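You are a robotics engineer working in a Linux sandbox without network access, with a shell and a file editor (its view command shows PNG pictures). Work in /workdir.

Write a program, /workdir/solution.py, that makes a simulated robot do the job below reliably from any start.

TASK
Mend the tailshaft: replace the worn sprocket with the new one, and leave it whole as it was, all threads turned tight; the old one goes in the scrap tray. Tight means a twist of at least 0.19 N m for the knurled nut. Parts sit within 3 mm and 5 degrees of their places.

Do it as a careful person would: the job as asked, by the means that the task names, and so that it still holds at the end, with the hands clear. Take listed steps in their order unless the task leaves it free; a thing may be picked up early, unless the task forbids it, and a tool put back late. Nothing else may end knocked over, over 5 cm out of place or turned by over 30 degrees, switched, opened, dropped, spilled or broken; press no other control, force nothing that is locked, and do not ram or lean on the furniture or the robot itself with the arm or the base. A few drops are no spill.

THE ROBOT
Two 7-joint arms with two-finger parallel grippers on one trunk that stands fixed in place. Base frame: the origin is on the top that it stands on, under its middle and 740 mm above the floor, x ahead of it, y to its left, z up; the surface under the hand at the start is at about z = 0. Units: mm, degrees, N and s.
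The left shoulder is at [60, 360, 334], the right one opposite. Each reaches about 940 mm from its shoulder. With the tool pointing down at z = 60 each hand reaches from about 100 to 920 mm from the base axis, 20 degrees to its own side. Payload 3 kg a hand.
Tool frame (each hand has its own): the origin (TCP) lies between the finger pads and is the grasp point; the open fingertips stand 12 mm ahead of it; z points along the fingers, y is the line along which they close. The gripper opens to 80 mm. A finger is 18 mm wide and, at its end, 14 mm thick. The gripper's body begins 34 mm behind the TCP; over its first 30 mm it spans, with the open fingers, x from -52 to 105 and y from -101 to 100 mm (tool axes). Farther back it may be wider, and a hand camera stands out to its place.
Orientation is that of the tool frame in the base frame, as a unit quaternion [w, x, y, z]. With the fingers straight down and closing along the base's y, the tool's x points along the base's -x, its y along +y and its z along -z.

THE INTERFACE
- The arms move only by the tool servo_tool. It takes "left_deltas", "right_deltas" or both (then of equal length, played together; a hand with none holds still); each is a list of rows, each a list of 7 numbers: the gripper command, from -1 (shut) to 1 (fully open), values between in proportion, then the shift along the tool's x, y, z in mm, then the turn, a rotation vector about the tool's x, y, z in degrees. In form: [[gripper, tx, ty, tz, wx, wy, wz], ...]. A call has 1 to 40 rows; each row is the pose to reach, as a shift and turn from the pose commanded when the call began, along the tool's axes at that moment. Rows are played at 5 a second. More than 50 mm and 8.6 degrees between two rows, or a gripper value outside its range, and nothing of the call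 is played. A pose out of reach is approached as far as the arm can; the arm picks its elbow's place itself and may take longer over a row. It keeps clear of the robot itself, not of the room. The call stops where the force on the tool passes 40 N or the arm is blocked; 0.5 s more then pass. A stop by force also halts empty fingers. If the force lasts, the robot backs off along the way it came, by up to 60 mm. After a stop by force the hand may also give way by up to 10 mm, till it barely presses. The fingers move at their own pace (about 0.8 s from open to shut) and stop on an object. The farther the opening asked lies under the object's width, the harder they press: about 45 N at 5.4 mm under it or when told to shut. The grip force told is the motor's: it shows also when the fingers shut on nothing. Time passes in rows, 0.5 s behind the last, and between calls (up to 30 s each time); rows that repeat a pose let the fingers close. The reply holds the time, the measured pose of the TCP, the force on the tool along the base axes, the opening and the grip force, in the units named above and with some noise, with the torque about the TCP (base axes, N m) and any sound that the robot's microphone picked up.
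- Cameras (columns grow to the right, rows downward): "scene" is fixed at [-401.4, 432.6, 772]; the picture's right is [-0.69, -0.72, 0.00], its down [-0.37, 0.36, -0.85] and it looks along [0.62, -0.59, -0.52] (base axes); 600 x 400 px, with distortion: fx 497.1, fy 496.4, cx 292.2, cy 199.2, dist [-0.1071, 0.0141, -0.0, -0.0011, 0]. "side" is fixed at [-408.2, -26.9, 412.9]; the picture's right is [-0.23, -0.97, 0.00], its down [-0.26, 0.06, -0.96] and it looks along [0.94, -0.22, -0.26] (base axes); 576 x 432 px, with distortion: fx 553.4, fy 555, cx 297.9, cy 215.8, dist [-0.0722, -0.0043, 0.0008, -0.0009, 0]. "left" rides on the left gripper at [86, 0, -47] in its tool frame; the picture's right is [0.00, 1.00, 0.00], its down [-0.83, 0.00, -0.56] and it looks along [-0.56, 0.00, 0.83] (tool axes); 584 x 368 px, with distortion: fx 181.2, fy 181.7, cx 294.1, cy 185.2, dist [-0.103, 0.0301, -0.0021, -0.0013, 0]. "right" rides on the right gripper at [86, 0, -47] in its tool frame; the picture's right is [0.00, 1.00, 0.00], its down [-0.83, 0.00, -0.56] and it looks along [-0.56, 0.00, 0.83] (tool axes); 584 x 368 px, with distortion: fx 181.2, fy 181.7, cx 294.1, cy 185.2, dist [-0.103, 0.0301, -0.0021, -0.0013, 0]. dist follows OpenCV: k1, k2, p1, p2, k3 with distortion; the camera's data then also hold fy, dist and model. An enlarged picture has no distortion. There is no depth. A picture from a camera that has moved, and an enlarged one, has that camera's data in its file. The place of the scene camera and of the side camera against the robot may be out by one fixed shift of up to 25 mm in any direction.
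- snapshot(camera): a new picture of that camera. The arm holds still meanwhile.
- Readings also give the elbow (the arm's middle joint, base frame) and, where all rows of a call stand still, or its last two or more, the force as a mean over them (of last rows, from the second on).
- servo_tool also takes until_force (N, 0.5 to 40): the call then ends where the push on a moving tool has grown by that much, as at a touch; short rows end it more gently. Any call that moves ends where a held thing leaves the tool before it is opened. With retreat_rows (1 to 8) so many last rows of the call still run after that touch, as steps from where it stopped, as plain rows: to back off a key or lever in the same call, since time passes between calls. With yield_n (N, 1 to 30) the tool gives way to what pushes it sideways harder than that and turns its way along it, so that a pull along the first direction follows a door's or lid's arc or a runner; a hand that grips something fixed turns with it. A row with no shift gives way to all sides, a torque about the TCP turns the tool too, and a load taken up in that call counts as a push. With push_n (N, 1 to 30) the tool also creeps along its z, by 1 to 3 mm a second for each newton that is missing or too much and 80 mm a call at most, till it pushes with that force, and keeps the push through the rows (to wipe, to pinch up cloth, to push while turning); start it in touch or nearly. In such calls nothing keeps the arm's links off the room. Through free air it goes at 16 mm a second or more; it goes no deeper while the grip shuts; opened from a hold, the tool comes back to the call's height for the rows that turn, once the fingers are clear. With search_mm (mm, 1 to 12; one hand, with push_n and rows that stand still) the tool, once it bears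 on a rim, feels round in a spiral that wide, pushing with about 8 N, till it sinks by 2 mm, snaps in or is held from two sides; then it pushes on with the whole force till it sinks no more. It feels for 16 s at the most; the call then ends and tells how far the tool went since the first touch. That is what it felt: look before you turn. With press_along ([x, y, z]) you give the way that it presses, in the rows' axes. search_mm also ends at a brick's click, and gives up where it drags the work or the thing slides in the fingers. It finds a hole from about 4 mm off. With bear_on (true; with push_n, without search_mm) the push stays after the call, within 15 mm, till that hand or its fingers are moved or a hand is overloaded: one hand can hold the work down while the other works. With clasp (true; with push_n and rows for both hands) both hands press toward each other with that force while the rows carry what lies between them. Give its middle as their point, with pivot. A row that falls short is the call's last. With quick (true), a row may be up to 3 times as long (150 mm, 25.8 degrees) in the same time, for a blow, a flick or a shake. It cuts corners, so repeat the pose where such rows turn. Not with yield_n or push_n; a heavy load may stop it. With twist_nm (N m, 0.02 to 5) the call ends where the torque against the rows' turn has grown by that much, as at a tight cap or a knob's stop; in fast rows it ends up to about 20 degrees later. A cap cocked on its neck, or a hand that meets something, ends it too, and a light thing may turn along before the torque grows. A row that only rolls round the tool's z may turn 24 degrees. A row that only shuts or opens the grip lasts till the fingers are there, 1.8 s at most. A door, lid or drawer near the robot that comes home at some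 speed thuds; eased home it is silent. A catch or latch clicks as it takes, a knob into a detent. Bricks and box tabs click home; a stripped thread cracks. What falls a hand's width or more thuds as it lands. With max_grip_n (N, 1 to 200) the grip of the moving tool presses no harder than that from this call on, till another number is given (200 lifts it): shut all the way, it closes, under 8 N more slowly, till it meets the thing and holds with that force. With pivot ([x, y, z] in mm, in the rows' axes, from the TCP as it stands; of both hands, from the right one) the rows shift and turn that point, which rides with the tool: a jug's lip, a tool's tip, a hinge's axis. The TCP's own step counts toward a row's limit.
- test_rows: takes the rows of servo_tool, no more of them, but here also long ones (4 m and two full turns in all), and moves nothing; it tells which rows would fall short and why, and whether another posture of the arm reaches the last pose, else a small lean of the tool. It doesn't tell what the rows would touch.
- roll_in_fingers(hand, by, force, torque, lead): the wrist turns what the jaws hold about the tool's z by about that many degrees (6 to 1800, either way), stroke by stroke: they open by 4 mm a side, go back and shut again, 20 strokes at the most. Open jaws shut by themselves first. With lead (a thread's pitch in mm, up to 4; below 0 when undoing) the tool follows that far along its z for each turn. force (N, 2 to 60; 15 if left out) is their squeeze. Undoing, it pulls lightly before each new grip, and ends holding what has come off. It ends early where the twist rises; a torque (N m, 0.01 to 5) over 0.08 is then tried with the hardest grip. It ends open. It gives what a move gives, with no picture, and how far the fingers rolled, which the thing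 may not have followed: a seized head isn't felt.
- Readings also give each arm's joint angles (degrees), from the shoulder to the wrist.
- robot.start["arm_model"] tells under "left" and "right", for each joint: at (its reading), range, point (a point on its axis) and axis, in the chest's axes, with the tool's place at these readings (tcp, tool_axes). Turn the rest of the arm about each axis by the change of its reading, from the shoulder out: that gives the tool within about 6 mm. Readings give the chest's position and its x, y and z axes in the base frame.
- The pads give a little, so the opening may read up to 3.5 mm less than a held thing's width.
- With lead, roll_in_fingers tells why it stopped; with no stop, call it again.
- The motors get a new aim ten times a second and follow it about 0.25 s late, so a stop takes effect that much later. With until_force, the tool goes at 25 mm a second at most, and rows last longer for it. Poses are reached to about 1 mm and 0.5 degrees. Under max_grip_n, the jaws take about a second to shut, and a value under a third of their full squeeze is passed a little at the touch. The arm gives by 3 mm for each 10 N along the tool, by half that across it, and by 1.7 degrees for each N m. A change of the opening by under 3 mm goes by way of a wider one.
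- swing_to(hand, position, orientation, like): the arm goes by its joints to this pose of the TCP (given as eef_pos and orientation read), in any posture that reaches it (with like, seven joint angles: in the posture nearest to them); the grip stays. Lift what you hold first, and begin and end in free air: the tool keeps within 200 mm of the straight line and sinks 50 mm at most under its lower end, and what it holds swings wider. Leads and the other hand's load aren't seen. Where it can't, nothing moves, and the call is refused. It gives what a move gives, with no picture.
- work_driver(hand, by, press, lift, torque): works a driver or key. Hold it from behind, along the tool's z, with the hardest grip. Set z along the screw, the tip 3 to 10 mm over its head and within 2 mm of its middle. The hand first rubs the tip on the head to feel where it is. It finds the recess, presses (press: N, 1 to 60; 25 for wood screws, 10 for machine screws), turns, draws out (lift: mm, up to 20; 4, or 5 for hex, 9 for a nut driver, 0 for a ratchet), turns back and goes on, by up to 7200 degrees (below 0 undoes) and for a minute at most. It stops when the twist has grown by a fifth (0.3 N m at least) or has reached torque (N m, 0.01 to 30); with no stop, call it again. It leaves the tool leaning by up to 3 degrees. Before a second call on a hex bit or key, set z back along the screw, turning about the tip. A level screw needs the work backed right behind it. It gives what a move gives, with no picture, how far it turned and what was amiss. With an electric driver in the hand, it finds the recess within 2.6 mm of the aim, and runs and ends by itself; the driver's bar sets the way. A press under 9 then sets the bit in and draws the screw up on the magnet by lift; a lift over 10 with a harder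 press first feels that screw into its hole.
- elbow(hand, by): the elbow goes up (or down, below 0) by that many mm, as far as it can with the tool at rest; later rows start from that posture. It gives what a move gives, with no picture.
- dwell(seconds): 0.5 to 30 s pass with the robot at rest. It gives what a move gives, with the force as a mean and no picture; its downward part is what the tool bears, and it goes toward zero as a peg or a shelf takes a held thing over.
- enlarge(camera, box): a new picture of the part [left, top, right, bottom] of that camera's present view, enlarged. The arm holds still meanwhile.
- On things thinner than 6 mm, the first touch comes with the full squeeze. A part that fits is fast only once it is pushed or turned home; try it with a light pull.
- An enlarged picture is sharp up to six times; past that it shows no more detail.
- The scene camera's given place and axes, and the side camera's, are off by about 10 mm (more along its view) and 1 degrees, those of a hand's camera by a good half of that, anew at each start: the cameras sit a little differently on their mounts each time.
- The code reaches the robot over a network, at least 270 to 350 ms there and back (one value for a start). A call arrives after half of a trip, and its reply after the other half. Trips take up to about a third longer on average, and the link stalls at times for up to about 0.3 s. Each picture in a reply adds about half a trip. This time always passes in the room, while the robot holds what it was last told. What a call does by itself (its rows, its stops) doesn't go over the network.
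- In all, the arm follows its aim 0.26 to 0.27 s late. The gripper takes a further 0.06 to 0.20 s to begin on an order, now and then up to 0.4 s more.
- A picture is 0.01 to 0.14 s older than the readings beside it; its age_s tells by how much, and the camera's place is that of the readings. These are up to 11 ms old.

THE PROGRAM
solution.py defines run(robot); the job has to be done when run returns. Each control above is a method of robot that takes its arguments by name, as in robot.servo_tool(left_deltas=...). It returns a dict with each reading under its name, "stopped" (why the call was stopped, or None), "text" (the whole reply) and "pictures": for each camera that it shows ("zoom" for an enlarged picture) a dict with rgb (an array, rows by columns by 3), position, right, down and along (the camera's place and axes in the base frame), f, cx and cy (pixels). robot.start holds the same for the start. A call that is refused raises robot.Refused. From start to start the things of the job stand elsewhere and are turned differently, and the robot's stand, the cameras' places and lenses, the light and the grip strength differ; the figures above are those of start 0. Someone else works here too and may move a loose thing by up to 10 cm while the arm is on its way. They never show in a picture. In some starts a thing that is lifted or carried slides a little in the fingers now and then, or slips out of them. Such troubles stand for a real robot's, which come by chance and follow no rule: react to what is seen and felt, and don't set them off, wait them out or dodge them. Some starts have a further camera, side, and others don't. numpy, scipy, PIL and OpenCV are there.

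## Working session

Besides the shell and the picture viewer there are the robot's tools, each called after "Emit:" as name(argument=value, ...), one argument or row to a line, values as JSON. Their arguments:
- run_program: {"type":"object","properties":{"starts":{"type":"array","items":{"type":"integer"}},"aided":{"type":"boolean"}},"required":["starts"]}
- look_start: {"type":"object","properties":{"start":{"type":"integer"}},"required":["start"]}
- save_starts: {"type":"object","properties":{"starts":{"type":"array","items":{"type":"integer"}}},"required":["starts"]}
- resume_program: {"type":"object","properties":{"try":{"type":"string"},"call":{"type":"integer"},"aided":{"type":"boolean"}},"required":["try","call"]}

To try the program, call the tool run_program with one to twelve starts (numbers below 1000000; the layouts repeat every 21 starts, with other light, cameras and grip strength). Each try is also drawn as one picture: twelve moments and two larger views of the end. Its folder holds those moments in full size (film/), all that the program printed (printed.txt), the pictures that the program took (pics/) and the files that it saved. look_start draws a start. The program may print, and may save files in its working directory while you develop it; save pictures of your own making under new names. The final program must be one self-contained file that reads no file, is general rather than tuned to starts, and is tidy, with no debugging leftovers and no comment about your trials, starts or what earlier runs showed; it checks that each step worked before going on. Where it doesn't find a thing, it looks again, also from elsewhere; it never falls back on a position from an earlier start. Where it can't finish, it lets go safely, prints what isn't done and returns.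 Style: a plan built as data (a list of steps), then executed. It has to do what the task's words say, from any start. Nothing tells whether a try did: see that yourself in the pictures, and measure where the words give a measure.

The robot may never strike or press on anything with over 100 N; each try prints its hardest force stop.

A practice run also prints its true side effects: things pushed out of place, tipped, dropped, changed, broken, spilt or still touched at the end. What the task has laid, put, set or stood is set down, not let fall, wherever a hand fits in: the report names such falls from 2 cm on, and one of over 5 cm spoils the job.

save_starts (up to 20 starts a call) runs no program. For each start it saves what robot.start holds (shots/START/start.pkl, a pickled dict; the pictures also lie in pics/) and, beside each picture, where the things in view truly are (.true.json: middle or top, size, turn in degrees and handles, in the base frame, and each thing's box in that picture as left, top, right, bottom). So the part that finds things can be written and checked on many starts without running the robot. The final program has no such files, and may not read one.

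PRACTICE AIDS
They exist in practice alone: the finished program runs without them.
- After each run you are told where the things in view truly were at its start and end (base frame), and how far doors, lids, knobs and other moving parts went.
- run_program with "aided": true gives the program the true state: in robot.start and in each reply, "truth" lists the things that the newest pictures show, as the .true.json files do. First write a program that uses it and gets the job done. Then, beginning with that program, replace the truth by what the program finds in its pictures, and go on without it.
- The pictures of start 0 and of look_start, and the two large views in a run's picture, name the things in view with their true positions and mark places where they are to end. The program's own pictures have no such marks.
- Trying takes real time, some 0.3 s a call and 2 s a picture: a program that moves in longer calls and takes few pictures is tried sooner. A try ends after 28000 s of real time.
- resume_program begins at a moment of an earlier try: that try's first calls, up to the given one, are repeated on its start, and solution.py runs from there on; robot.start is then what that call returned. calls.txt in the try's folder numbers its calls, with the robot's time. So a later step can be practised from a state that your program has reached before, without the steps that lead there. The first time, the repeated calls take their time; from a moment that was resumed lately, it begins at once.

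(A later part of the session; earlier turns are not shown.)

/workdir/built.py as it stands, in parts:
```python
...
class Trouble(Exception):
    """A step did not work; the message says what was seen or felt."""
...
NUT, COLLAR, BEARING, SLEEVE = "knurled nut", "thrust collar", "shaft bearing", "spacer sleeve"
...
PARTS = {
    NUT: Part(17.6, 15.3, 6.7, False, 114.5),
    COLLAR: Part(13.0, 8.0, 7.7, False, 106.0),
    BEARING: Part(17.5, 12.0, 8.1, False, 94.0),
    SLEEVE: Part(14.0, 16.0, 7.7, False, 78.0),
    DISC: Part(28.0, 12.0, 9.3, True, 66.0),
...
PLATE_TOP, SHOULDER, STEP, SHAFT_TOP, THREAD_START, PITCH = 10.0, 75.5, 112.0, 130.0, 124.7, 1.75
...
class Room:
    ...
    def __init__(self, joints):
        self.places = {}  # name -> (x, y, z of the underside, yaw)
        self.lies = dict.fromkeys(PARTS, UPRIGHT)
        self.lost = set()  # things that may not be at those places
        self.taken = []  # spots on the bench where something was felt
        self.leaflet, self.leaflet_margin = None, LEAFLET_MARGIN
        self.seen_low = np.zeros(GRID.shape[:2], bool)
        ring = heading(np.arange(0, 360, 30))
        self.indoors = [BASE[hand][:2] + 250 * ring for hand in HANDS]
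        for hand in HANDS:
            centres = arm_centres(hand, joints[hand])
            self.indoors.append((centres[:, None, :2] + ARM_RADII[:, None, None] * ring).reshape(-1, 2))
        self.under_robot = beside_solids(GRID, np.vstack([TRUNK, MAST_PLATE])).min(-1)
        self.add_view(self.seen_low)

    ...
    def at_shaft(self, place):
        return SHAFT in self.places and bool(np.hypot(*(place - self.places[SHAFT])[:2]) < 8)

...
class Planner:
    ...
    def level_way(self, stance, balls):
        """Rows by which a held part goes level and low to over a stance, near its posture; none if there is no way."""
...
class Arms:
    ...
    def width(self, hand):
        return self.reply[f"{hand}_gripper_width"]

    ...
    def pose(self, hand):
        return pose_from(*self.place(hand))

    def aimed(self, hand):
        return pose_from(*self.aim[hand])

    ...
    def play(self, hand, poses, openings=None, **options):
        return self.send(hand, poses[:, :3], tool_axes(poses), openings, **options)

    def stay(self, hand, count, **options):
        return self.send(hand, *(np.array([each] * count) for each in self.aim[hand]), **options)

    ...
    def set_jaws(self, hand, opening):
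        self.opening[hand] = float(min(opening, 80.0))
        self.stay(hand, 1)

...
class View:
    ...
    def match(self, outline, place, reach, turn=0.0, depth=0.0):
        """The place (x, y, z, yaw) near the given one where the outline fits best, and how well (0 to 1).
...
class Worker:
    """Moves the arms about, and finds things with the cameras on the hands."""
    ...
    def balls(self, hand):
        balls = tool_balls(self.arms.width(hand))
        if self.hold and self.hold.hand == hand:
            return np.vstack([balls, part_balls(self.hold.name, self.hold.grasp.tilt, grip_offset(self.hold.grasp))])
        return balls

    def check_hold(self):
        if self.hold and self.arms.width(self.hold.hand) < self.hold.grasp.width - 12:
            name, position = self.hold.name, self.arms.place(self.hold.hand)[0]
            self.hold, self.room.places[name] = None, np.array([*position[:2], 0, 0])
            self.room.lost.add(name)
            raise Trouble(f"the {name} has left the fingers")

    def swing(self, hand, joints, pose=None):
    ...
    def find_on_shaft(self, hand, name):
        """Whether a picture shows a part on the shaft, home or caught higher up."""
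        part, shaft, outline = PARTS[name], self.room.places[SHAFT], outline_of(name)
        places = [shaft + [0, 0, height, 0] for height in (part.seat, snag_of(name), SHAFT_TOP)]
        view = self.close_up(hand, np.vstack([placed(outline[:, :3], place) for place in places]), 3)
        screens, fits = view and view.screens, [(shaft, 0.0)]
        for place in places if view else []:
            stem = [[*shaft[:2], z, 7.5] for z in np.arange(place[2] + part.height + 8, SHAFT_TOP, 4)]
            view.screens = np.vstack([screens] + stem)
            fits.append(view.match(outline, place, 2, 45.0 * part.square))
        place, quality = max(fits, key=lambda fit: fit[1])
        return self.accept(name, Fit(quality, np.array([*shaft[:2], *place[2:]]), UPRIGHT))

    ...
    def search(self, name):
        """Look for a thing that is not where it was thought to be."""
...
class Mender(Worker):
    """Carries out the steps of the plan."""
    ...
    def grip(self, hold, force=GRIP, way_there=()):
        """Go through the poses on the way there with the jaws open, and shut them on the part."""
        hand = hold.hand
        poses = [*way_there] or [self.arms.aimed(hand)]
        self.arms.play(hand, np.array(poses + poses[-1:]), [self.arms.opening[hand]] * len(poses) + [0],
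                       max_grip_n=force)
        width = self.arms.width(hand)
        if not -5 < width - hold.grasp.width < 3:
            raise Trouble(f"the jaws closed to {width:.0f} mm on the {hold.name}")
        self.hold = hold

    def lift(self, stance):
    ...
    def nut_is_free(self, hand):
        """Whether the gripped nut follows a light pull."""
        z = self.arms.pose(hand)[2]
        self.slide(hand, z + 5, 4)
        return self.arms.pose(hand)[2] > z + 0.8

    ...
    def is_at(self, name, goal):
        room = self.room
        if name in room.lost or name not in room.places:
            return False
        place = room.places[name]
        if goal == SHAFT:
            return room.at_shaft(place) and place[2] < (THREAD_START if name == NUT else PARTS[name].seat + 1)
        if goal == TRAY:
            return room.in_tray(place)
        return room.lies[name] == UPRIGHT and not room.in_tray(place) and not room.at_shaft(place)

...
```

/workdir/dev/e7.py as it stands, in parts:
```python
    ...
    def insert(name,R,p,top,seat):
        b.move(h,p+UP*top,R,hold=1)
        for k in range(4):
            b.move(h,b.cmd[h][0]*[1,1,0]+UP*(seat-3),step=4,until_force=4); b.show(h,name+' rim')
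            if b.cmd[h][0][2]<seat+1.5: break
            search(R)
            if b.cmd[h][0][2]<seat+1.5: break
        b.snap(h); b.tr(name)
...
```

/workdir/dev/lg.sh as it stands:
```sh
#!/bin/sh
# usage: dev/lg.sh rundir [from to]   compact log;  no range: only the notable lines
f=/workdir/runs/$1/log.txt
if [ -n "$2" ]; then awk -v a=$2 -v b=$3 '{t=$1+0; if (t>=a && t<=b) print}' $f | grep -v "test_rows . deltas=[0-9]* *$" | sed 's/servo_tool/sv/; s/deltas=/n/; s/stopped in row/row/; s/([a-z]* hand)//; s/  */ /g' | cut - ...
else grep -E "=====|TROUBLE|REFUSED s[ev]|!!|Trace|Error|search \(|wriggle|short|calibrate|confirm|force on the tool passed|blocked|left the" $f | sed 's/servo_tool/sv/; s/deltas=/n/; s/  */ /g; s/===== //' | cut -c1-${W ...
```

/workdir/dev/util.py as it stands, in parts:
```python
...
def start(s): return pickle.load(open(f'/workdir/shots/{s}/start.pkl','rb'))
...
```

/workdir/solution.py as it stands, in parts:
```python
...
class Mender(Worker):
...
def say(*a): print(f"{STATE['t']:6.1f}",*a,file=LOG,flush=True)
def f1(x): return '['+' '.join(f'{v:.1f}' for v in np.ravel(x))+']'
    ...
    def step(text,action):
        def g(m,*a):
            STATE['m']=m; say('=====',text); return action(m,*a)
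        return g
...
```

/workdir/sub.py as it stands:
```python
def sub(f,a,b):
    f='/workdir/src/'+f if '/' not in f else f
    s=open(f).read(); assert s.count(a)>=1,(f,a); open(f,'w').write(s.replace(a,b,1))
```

```bash
cd /workdir; W=210 dev/lg.sh 035_start106 135 710 | grep -v "swing_to\|scrap tray\|approach\|enlarge" | head -90
```

```text
 136.5 #55 sv r n9 [214.3 -0.2 138.0 9.1 0.1] w 35.2 F [-0.9 -2.6 -6.1] 
 137.7 #56 sv r n1 until_force=4 [214.4 -0.2 138.1 9.1 -0.0] w 35.2 F [-3.7 -4.9 0.2] STOP row 1 : touch 
 142.8 #57 sv r n11 max_grip_n=30.0 [215.2 -0.0 138.0 -159.3 0.0] w 35.2 F [0.8 -4.5 0.2] 
 145.5 #58 sv r n9 [214.9 0.3 139.3 8.9 0.0] w 35.2 F [-1.0 -2.8 0.3] 
 146.8 #59 sv r n1 until_force=4 [214.8 0.8 141.3 8.9 -0.0] w 35.2 F [-0.9 -3.5 0.3] STOP row 1 : touch 
 148.4 #60 sv r n2 until_force=15 [215.4 1.6 160.7 8.9 0.0] w 35.2 F [-0.6 0.2 -0.2] 
 149.6 #61 sv r n1 [215.4 1.7 160.7 8.9 0.0] w 50.0 F [-0.6 -0.3 -0.8] !! heard: thud 
 149.6 set_down DROPPED
 149.6 recover ()
 150.9 #62 sv r n1 [215.4 1.6 160.7 8.9 0.1] w 66.1 F [-0.9 0.3 0.4] 
 153.1 #63 sv r n4 until_force=20 [215.7 1.9 190.5 8.9 0.1] w 66.1 F [0.4 -1.2 -0.1] 
 153.1 ===== take the knurled nut off
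 153.1 search ('knurled nut',)
 153.1 match knurled nut from [215.2 1.2 114.5 89.8] -> [215.3 2.8 114.5 89.8] q 0.16 true [160.0, 336.0, 18.0] yaw -46.0 tilt 84
 153.1 match knurled nut from [215.2 1.2 124.7 89.8] -> [212.5 0.0 124.7 89.8] q 0.04 true [160.0, 336.0, 18.0] yaw -46.0 tilt 84
 153.1 match knurled nut from [215.2 1.2 130.0 89.8] -> [216.3 4.3 130.0 89.8] q 0.05 true [160.0, 336.0, 18.0] yaw -46.0 tilt 84
 153.1 #65 snapshot r pic 11 
 153.1 sightings knurled nut 1 views ['[61.6 -598.0 0.0 0.0] 0.87', '[100.0 -602.5 0.0 0.0] 0.78', '[77.8 -246.6 0.0 0.0] 0.65'] true [160.0, 336.0, 18.0] yaw -46.0 tilt 84
 153.1 match knurled nut from [77.8 -246.6 0.0 0.0] -> [85.8 -260.7 0.0 0.0] q 0.16 true [160.0, 336.0, 18.0] yaw -46.0 tilt 84 upright
 153.1 match knurled nut from [-55.0 144.5 0.0 0.0] -> [-55.0 144.5 0.0 0.0] q 0.00 true [160.0, 336.0, 18.0] yaw -46.0 tilt 84 upright
 153.1 match knurled nut from [100.0 -602.5 0.0 0.0] -> [98.2 -614.4 0.0 142.1] q 0.21 true [160.0, 336.0, 18.0] yaw -46.0 tilt 84 on edge
 153.1 match knurled nut from [61.6 -598.0 0.0 0.0] -> [77.6 -608.8 0.0 32.5] q 0.14 true [160.0, 336.0, 18.0] yaw -46.0 tilt 84 on edge
 153.1 match knurled nut from [40.3 -606.6 0.0 0.0] -> [44.9 -606.5 0.0 0.0] q 0.12 true [160.0, 336.0, 18.0] yaw -46.0 tilt 84 upright
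 173.6 match knurled nut from [215.2 1.2 114.5 89.8] -> [213.7 -0.2 114.5 89.8] q 0.19 true [160.0, 336.0, 18.0] yaw -46.0 tilt 84
 173.6 match knurled nut from [215.2 1.2 124.7 89.8] -> [213.0 -1.3 124.7 89.8] q 0.04 true [160.0, 336.0, 18.0] yaw -46.0 tilt 84
 173.6 match knurled nut from [215.2 1.2 130.0 89.8] -> [213.2 2.5 130.0 89.8] q -0.02 true [160.0, 336.0, 18.0] yaw -46.0 tilt 84
 173.6 #72 snapshot r pic 17 
 173.6 sightings knurled nut 1 views ['[160.6 349.8 0.0 0.0] 0.62', '[53.2 261.7 0.0 0.0] 0.58', '[249.6 249.8 0.0 0.0] 0.54'] true [160.0, 336.0, 18.0] yaw -46.0 tilt 84
 173.6 match knurled nut from [228.8 -50.4 0.0 0.0] -> [214.4 -61.3 0.0 0.0] q 0.22 true [160.0, 336.0, 18.0] yaw -46.0 tilt 84 upright
 173.6 match knurled nut from [201.5 -54.0 0.0 0.0] -> [212.2 -62.1 0.0 0.0] q 0.21 true [160.0, 336.0, 18.0] yaw -46.0 tilt 84 upside down
 173.6 match knurled nut from [249.6 249.8 0.0 0.0] -> [257.2 258.1 0.0 -164.7] q 0.11 true [160.0, 336.0, 18.0] yaw -46.0 tilt 84 on edge
 173.6 match knurled nut from [53.2 261.7 0.0 0.0] -> [64.2 265.0 0.0 0.0] q 0.26 true [160.0, 336.0, 18.0] yaw -46.0 tilt 84 upright
 173.6 match knurled nut from [160.6 349.8 0.0 0.0] -> [157.5 335.9 0.0 0.0] q 0.29 true [160.0, 336.0, 18.0] yaw -46.0 tilt 84 upside down
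 198.2 match knurled nut from [215.2 1.2 114.5 89.8] -> [216.8 2.6 114.5 89.8] q 0.30 true [160.0, 336.0, 17.0] yaw -46.0 tilt 84
 198.2 match knurled nut from [215.2 1.2 124.7 89.8] -> [214.8 2.7 124.7 89.8] q 0.25 true [160.0, 336.0, 17.0] yaw -46.0 tilt 84
 198.2 match knurled nut from [215.2 1.2 130.0 89.8] -> [216.2 2.2 130.0 89.8] q 0.25 true [160.0, 336.0, 17.0] yaw -46.0 tilt 84
 198.2 #80 snapshot r pic 24 
 198.2 sightings knurled nut 1 views ['[165.0 -352.0 0.0 0.0] 0.66', '[160.0 340.0 0.0 0.0] 0.58', '[201.0 53.0 0.0 0.0] 0.54'] true [160.0, 336.0, 17.0] yaw -46.0 tilt 84
 198.2 match knurled nut from [201.0 53.0 0.0 0.0] -> [213.9 65.2 0.0 0.0] q 0.19 true [160.0, 336.0, 17.0] yaw -46.0 tilt 84 upright
 198.2 match knurled nut from [489.0 1.0 0.0 0.0] -> [492.9 6.5 0.0 0.0] q 0.16 true [160.0, 336.0, 17.0] yaw -46.0 tilt 84 upside down
 198.2 match knurled nut from [411.5 254.0 0.0 0.0] -> [413.4 244.9 0.0 -156.0] q 0.16 true [160.0, 336.0, 17.0] yaw -46.0 tilt 84 on edge
 198.2 match knurled nut from [160.0 340.0 0.0 0.0] -> [160.3 335.6 0.0 -112.7] q 0.38 true [160.0, 336.0, 17.0] yaw -46.0 tilt 84 on edge
 198.2 match knurled nut from [165.0 -352.0 0.0 0.0] -> [165.0 -352.0 0.0 0.0] q 0.00 true [160.0, 336.0, 17.0] yaw -46.0 tilt 84 upright
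 215.7 match knurled nut from [215.2 1.2 114.5 89.8] -> [214.0 1.3 114.5 89.8] q 0.18 true [160.0, 336.0, 17.0] yaw -46.0 tilt 84
 215.7 match knurled nut from [215.2 1.2 124.7 89.8] -> [212.2 -2.0 124.7 89.8] q 0.18 true [160.0, 336.0, 17.0] yaw -46.0 tilt 84
 215.7 match knurled nut from [215.2 1.2 130.0 89.8] -> [211.6 -2.4 130.0 89.8] q 0.07 true [160.0, 336.0, 17.0] yaw -46.0 tilt 84
 215.7 #87 snapshot r pic 30 
 215.7 sightings knurled nut 1 views ['[67.2 -41.2 0.0 0.0] 0.65', '[65.4 -258.7 0.0 0.0] 0.51', '[767.3 -175.9 0.0 0.0] 0.51'] true [160.0, 336.0, 17.0] yaw -46.0 tilt 84
 215.7 match knurled nut from [67.2 -41.2 0.0 0.0] -> [69.1 -29.6 0.0 181.5] q 0.18 true [160.0, 336.0, 17.0] yaw -46.0 tilt 84 on edge
 215.7 match knurled nut from [474.8 35.5 0.0 0.0] -> [477.0 44.2 0.0 0.0] q 0.11 true [160.0, 336.0, 17.0] yaw -46.0 tilt 84 upright
 215.7 match knurled nut from [65.4 -258.7 0.0 0.0] -> [67.2 -272.9 0.0 0.0] q 0.21 true [160.0, 336.0, 17.0] yaw -46.0 tilt 84 upright
 215.7 match knurled nut from [522.9 -110.8 0.0 0.0] -> [525.4 -113.0 0.0 0.0] q 0.14 true [160.0, 336.0, 17.0] yaw -46.0 tilt 84 upright
 215.7 match knurled nut from [767.3 -175.9 0.0 0.0] -> [770.0 -187.2 -0.0 0.0] q 0.07 true [160.0, 336.0, 17.0] yaw -46.0 tilt 84 upright
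 238.1 match knurled nut from [215.2 1.2 114.5 89.8] -> [218.8 4.0 114.5 89.8] q 0.13 true [160.0, 336.0, 17.0] yaw -46.0 tilt 84
 238.1 match knurled nut from [215.2 1.2 124.7 89.8] -> [214.7 -1.2 124.7 89.8] q 0.02 true [160.0, 336.0, 17.0] yaw -46.0 tilt 84
 238.1 match knurled nut from [215.2 1.2 130.0 89.8] -> [216.3 1.0 130.0 89.8] q 0.02 true [160.0, 336.0, 17.0] yaw -46.0 tilt 84
 238.1 #96 snapshot l pic 37 
 238.1 sightings knurled nut 1 views ['[520.1 392.7 0.0 0.0] 0.75', '[600.0 -248.2 0.0 0.0] 0.72', '[441.8 384.0 0.0 0.0] 0.62'] true [160.0, 336.0, 17.0] yaw -46.0 tilt 84
 238.1 match knurled nut from [435.0 -11.8 0.0 0.0] -> [444.8 -13.0 0.0 -100.9] q 0.23 true [160.0, 336.0, 17.0] yaw -46.0 tilt 84 on edge
 238.1 match knurled nut from [65.4 -257.9 0.0 0.0] -> [58.0 -264.3 0.0 0.0] q 0.27 true [160.0, 336.0, 17.0] yaw -46.0 tilt 84 upside down
 238.1 match knurled nut from [441.8 384.0 0.0 0.0] -> [457.3 375.0 0.0 87.7] q 0.25 true [160.0, 336.0, 17.0] yaw -46.0 tilt 84 on edge
 238.1 match knurled nut from [600.0 -248.2 0.0 0.0] -> [589.5 -256.8 0.0 -112.9] q 0.18 true [160.0, 336.0, 17.0] yaw -46.0 tilt 84 on edge
 238.1 match knurled nut from [520.1 392.7 0.0 0.0] -> [520.1 392.7 0.0 0.0] q 0.00 true [160.0, 336.0, 17.0] yaw -46.0 tilt 84 upright
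 261.7 match knurled nut from [457.3 375.0 0.0 87.7] -> [474.0 379.6 -0.0 87.7] q 0.13 true [161.0, 337.0, 17.0] yaw -24.0 tilt 90 upright
 285.1 match knurled nut from [215.2 1.2 114.5 89.8] -> [216.9 -1.1 114.5 89.8] q 0.15 true [161.0, 337.0, 17.0] yaw -24.0 tilt 90
 285.1 match knurled nut from [215.2 1.2 124.7 89.8] -> [215.5 -2.4 124.7 89.8] q 0.02 true [161.0, 337.0, 17.0] yaw -24.0 tilt 90
 285.1 match knurled nut from [215.2 1.2 130.0 89.8] -> [216.8 2.8 130.0 89.8] q 0.00 true [161.0, 337.0, 17.0] yaw -24.0 tilt 90
 285.1 #110 snapshot r pic 44 
 285.1 sightings knurled nut 1 views ['[412.4 257.8 0.0 0.0] 0.76', '[773.1 -549.4 0.0 0.0] 0.73', '[350.3 626.0 0.0 0.0] 0.59'] true [161.0, 337.0, 17.0] yaw -24.0 tilt 90
 285.1 match knurled nut from [412.4 257.8 0.0 0.0] -> [409.4 267.6 0.0 -51.0] q 0.21 true [161.0, 337.0, 17.0] yaw -24.0 tilt 90 on edge
 285.1 match knurled nut from [522.4 -115.0 0.0 0.0] -> [525.6 -113.5 0.0 0.0] q 0.19 true [161.0, 337.0, 17.0] yaw -24.0 tilt 90 upright
 285.1 match knurled nut from [164.2 351.2 0.0 0.0] -> [164.0 337.3 0.0 62.9] q 0.36 true [161.0, 337.0, 17.0] yaw -24.0 tilt 90 on edge
 285.1 match knurled nut from [350.3 626.0 0.0 0.0] -> [346.4 632.6 0.0 0.0] q 0.05 true [161.0, 337.0, 17.0] yaw -24.0 tilt 90 upright
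 285.1 match knurled nut from [773.1 -549.4 0.0 0.0] -> [780.4 -550.1 0.0 9.0] q 0.08 true [161.0, 337.0, 17.0] yaw -24.0 tilt 90 on edge
 308.2 #118 snapshot l pic 50 
 308.2 sightings knurled nut 1 views ['[133.5 362.0 0.0 0.0] 0.51', '[427.7 268.1 0.0 0.0] 0.51', '[339.5 239.8 0.0 0.0] 0.51'] true [161.0, 337.0, 17.0] yaw -24.0 tilt 90
 308.2 match knurled nut from [339.5 239.8 0.0 0.0] -> [334.6 224.7 0.0 0.0] q 0.21 true [161.0, 337.0, 17.0] yaw -24.0 tilt 90 upside down
 308.2 match knurled nut from [501.5 -16.5 0.0 0.0] -> [503.7 -25.3 0.0 2.1] q 0.25 true [161.0, 337.0, 17.0] yaw -24.0 tilt 90 on edge
 308.2 match knurled nut from [427.7 268.1 0.0 0.0] -> [421.4 280.9 0.0 -54.7] q 0.35 true [161.0, 337.0, 17.0] yaw -24.0 tilt 90 on edge
 308.2 match knurled nut from [133.5 362.0 0.0 0.0] -> [137.9 349.5 -0.0 -11.9] q 0.18 true [161.0, 337.0, 17.0] yaw -24.0 tilt 90 on edge
 308.2 match knurled nut from [568.1 313.1 0.0 0.0] -> [560.3 319.5 0.0 112.9] q 0.25 true [161.0, 337.0, 17.0] yaw -24.0 tilt 90 on edge
 331.8 match knurled nut from [421.4 280.9 0.0 -54.7] -> [413.5 282.6 0.0 144.0] q 0.19 true [161.0, 337.0, 17.0] yaw -24.0 tilt 90 on edge
 346.5 match knurled nut from [215.2 1.2 114.5 89.8] -> [215.2 -1.8 114.5 89.8] q 0.10 true [161.0, 337.0, 17.0] yaw -24.0 tilt 90
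 346.5 match knurled nut from [215.2 1.2 124.7 89.8] -> [218.8 -0.0 124.7 89.8] q 0.04 true [161.0, 337.0, 17.0] yaw -24.0 tilt 90
 346.5 match knurled nut from [215.2 1.2 130.0 89.8] -> [218.0 4.8 130.0 89.8] q 0.02 true [161.0, 337.0, 17.0] yaw -24.0 tilt 90
 346.5 #132 snapshot r pic 58 
 346.5 sightings knurled nut 1 views ['[524.2 -125.9 0.0 0.0] 0.65', '[771.6 -574.1 0.0 0.0] 0.51', '[771.2 -535.0 0.0 0.0] 0.51'] true [161.0, 337.0, 17.0] yaw -24.0 tilt 90
 346.5 match knurled nut from [524.2 -125.9 0.0 0.0] -> [537.4 -122.1 0.0 106.5] q 0.29 true [161.0, 337.0, 17.0] yaw -24.0 tilt 90 on edge
 346.5 match knurled nut from [769.8 -199.9 0.0 0.0] -> [764.3 -192.0 0.0 0.0] q 0.11 true [161.0, 337.0, 17.0] yaw -24.0 tilt 90 upright
 346.5 match knurled nut from [771.2 -495.0 0.0 0.0] -> [764.1 -482.7 0.0 0.0] q 0.11 true [161.0, 337.0, 17.0] yaw -24.0 tilt 90 upright
```

```bash
cd /workdir; cat > dev/onshaft.py <<'E'
import glob,re,sys,collections,numpy as np
T=collections.defaultdict(list)
for f in sorted(sum((glob.glob(f'runs/{g}*/log.txt') for g in sys.argv[1:]),[])):
    M=[re.match(r'\s*([\d.]+)\s+match (.+?) from \[([-\d.]+) ([-\d.]+) ([-\d.]+) .*q ([-\d.]+) *(?:true \[([-\d.]+), ([-\d.]+), ([-\d.]+)\])?',l) for l in open(f)]
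    for a,b,c in zip(M,M[1:],M[2:]):
        if a and b and c and c[5]=='130.0' and float(a[5])>30:
            q=[float(x[6]) for x in (a,b,c)]; on=None if not a[7] else np.hypot(float(a[7])-float(a[3]),float(a[8])-float(a[4]))<8
            T[a[2],str(on)].append((max(q),'sgt'[int(np.argmax(q))]))
for k,v in sorted(T.items()): print(k,len(v),' '.join(f'{q:.2f}{w}' for q,w in sorted(v)[::1 if k[1]!='False' else -1][:22]))
E
python3 dev/onshaft.py 022 026 027 028 029 030 034 035; python3 - <<'E'
import glob,re
for f in sorted(glob.glob('runs/035*/log.txt')):
    out=[]; z=None;F=None
    for l in open(f):
        m=re.search(r'#\d+ servo_tool.*?\[[-\d.]+ [-\d.]+ ([-\d.]+) .*F \[\S+ \S+ (\S+)\]',l)
        if m:
            if 'deltas=1 until_force=4' in l: out.append(f"{z}({F}){float(m[1])-z:+.1f}{'S' if 'STOP' in l else ''}")
            if 'twist_nm' in l and 'STOP' in l: out.append('TW')
            z=float(m[1]);F=m[2]
        if re.search(r' (unscrew|start_nut) \(',l): out.append('| '+l.split()[1])
    print(f[9:-8],' '.join(out))
E
python3 dev/pv.py data/k/035_start34.pkl 2 600 10 17 13 15
```

```text
('guide disc', 'True') 3 0.53g 0.74s 0.75s
('knurled nut', 'False') 17 0.45s 0.30s 0.19s 0.18s 0.16s 0.15s 0.13s 0.12t 0.11s 0.10s 0.10s 0.10s 0.08s 0.05g 0.04t 0.03s 0.03g
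('knurled nut', 'None') 12 0.44s 0.50s 0.51s 0.54s 0.58s 0.58s 0.59s 0.64s 0.65s 0.67s 0.69s 0.70s
('knurled nut', 'True') 60 0.38s 0.39s 0.39s 0.40s 0.41s 0.44s 0.45s 0.45s 0.46g 0.49s 0.49s 0.50s 0.50s 0.51s 0.51s 0.52s 0.52s 0.53s 0.54s 0.54s 0.54s 0.54s
('spacer sleeve', 'True') 1 0.41s
('thrust collar', 'True') 3 0.55s 0.63s 0.64s
('worn sprocket', 'True') 1 0.48s
start100 | unscrew 137.1(-6.2)+0.0S 138.8(-3.8)+0.0S 139.2(-1.2)+3.6 | unscrew 139.8(-0.6)+3.5 | start_nut 137.5(0.2)+0.0S | unscrew 140.4(-4.5)+4.8
start105 | unscrew 138.5(-5.6)+0.9S
start106 | unscrew 138.0(-6.1)+0.1S 139.3(0.3)+2.0S
start107 | unscrew 137.8(-5.5)+0.0S 138.5(-2.8)+0.1S 139.6(-0.6)+4.3 | unscrew 139.2(-1.5)+5.3 | start_nut 138.1(5.5)+0.0S | unscrew 138.5(-1.4)+3.1S
start19 | unscrew 138.0(-3.5)+0.1S 139.0(-0.1)+4.2 | unscrew 140.0(-0.4)+5.1 | start_nut 138.6(3.0)+0.0S | unscrew 139.2(2.6)+3.3S
start34 | unscrew 137.5(-4.6)+0.0S 137.6(-5.2)+0.0S 139.4(0.1)+4.2 | unscrew | unscrew | unscrew | unscrew | unscrew | unscrew | unscrew
start46 | unscrew 137.1(-3.0)+0.1S 139.1(-0.8)+4.0 | unscrew 138.7(2.0)+3.6 | start_nut 138.0(2.9)+0.0S | unscrew 139.2(-1.3)+4.7
start53 | unscrew 138.0(-4.8)+0.1S 138.9(-2.4)+0.0S 139.1(0.0)+4.5 | start_nut 138.0(3.2)+0.0S | unscrew 139.8(-1.3)+4.7
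```

View /workdir/viz/a.png

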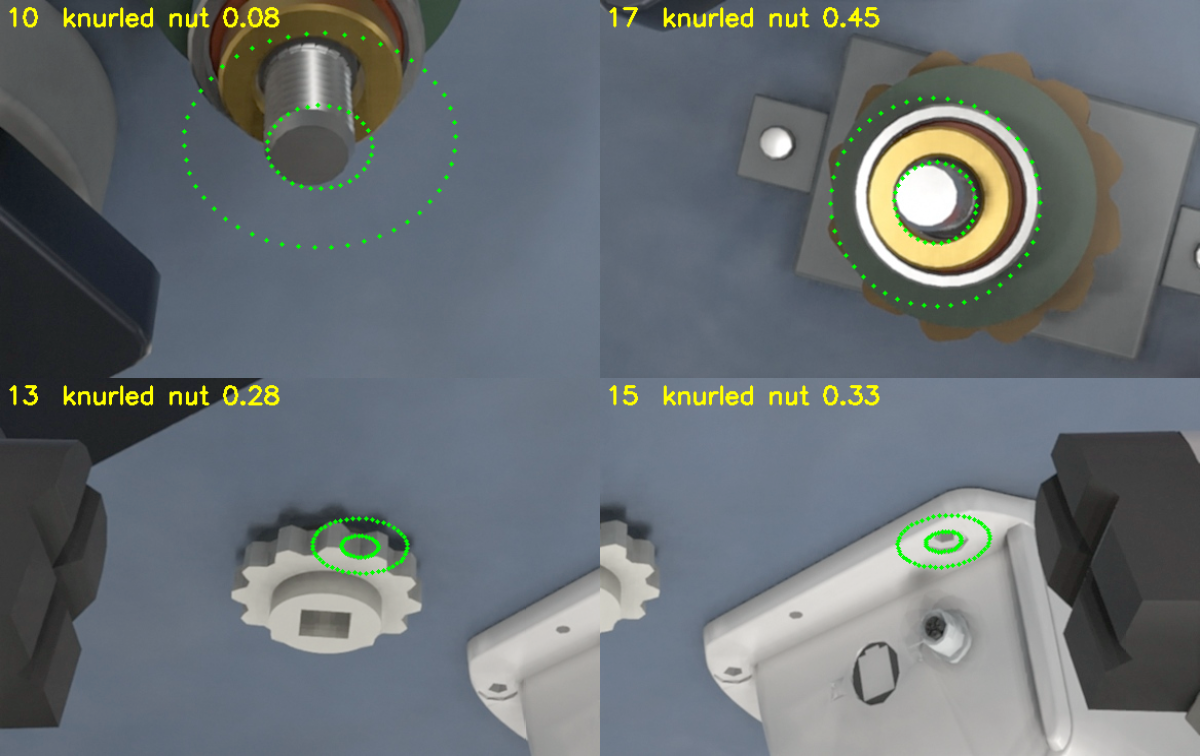

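```bash
cd /workdir; python3 - <<'E'
import sys; sys.path.insert(0,'/workdir')
from sub import sub
sub('30_room.py','''        self.taken = []  #''','''        self.unfelt = {}  # part that the jaws lost and have not held since -> heights on the shaft where it is not
        self.taken = []  #''')
sub('70_worker.py','''            self.room.lost.add(name)
            raise Trouble(f"the {name} has left the fingers")''','''            self.room.lost.add(name)
            self.room.unfelt[name] = [PARTS[NUT].seat] * (name == NUT)
            raise Trouble(f"the {name} has left the fingers")''')
sub('70_worker.py','''        screens, fits = view and view.screens, [(shaft, 0.0)]
        for place in places if view else []:
''','''        screens, fits = view and view.screens, [(shaft, 0.0)]
        for place in places if view else []:
            if np.isclose(place[2], self.room.unfelt.get(name, [])).any():
                continue
''')
sub('80_job.py','''        hand = hold.hand
        poses = [*way_there] or [self.arms.aimed(hand)]''','''        room, (name, hand, grasp, _) = self.room, hold
        poses = [*way_there] or [self.arms.aimed(hand)]''')
sub('80_job.py','''        if not -5 < width - hold.grasp.width < 3:
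            raise Trouble(f"the jaws closed to {width:.0f} mm on the {hold.name}")
        self.hold = hold
''','''        if width < grasp.width - 9:
            room.lost.add(name)
            room.unfelt.setdefault(name, []).append(room.places[name][2])
        if not -5 < width - grasp.width < 3:
            raise Trouble(f"the jaws closed to {width:.0f} mm on the {name}")
        self.hold = hold
        room.unfelt.pop(name, None)
''')
sub('80_job.py','''            return room.at_shaft(place) and place[2] < (THREAD_START if name == NUT else PARTS[name].seat + 1)
''','''            highest = THREAD_START if name == NUT else PARTS[name].seat + 1
            return room.at_shaft(place) and place[2] < highest and name not in room.unfelt
''')
sub('80_job.py','return self.arms.pose(hand)[2] > z + 0.8','return self.arms.pose(hand)[2] > z + 1.5')
E
cat > dev/drops.py <<'E'
import random
RNG=random.Random(); DROPPED=set(); _carry=Worker.carry; _carry_out=Mender.carry_out
def _co(self,step):
    if not DROPPED: RNG.seed(int(abs(self.arms.robot.start['pictures']['left']['rgb'].astype(int).sum()))+SEED); DROPPED.add(0)
    STATE['step']=step.text; return _carry_out(self,step)
Mender.carry_out=_co
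def _dropping_carry(self,stance):
    key=STATE['step']; h=stance.hand
    if key not in DROPPED:
        DROPPED.add(key)
        if RNG.random()<P_DROP.get(self.hold.name,P_DROP[0]):
            poses=self.planner.level_way(stance,self.balls(h)); poses=poses[:RNG.randint(0,len(poses))]
            while len(poses): self.arms.play(h,poses[:24]); poses=poses[24:]
            self.check_hold(); say('DROP',self.hold.name,f1(self.arms.pose(h)))
            self.arms.set_jaws(h,self.arms.width(h)+8); self.arms.stay(h,2)
            w=self.arms.reply[h+'_gripper_width']; self.arms.reply=dict(self.arms.reply,**{h+'_gripper_width':0.1}); self.check_hold()
    return _carry(self,stance)
Worker.carry=_dropping_carry
E
./mk.sh "JPG=1; SEED=0; P_DROP={0:0.5,NUT:1.0}"; cat dev/drops.py >> solution.py; awk 'length>120' built.py
```

```text
1874 built.py
```

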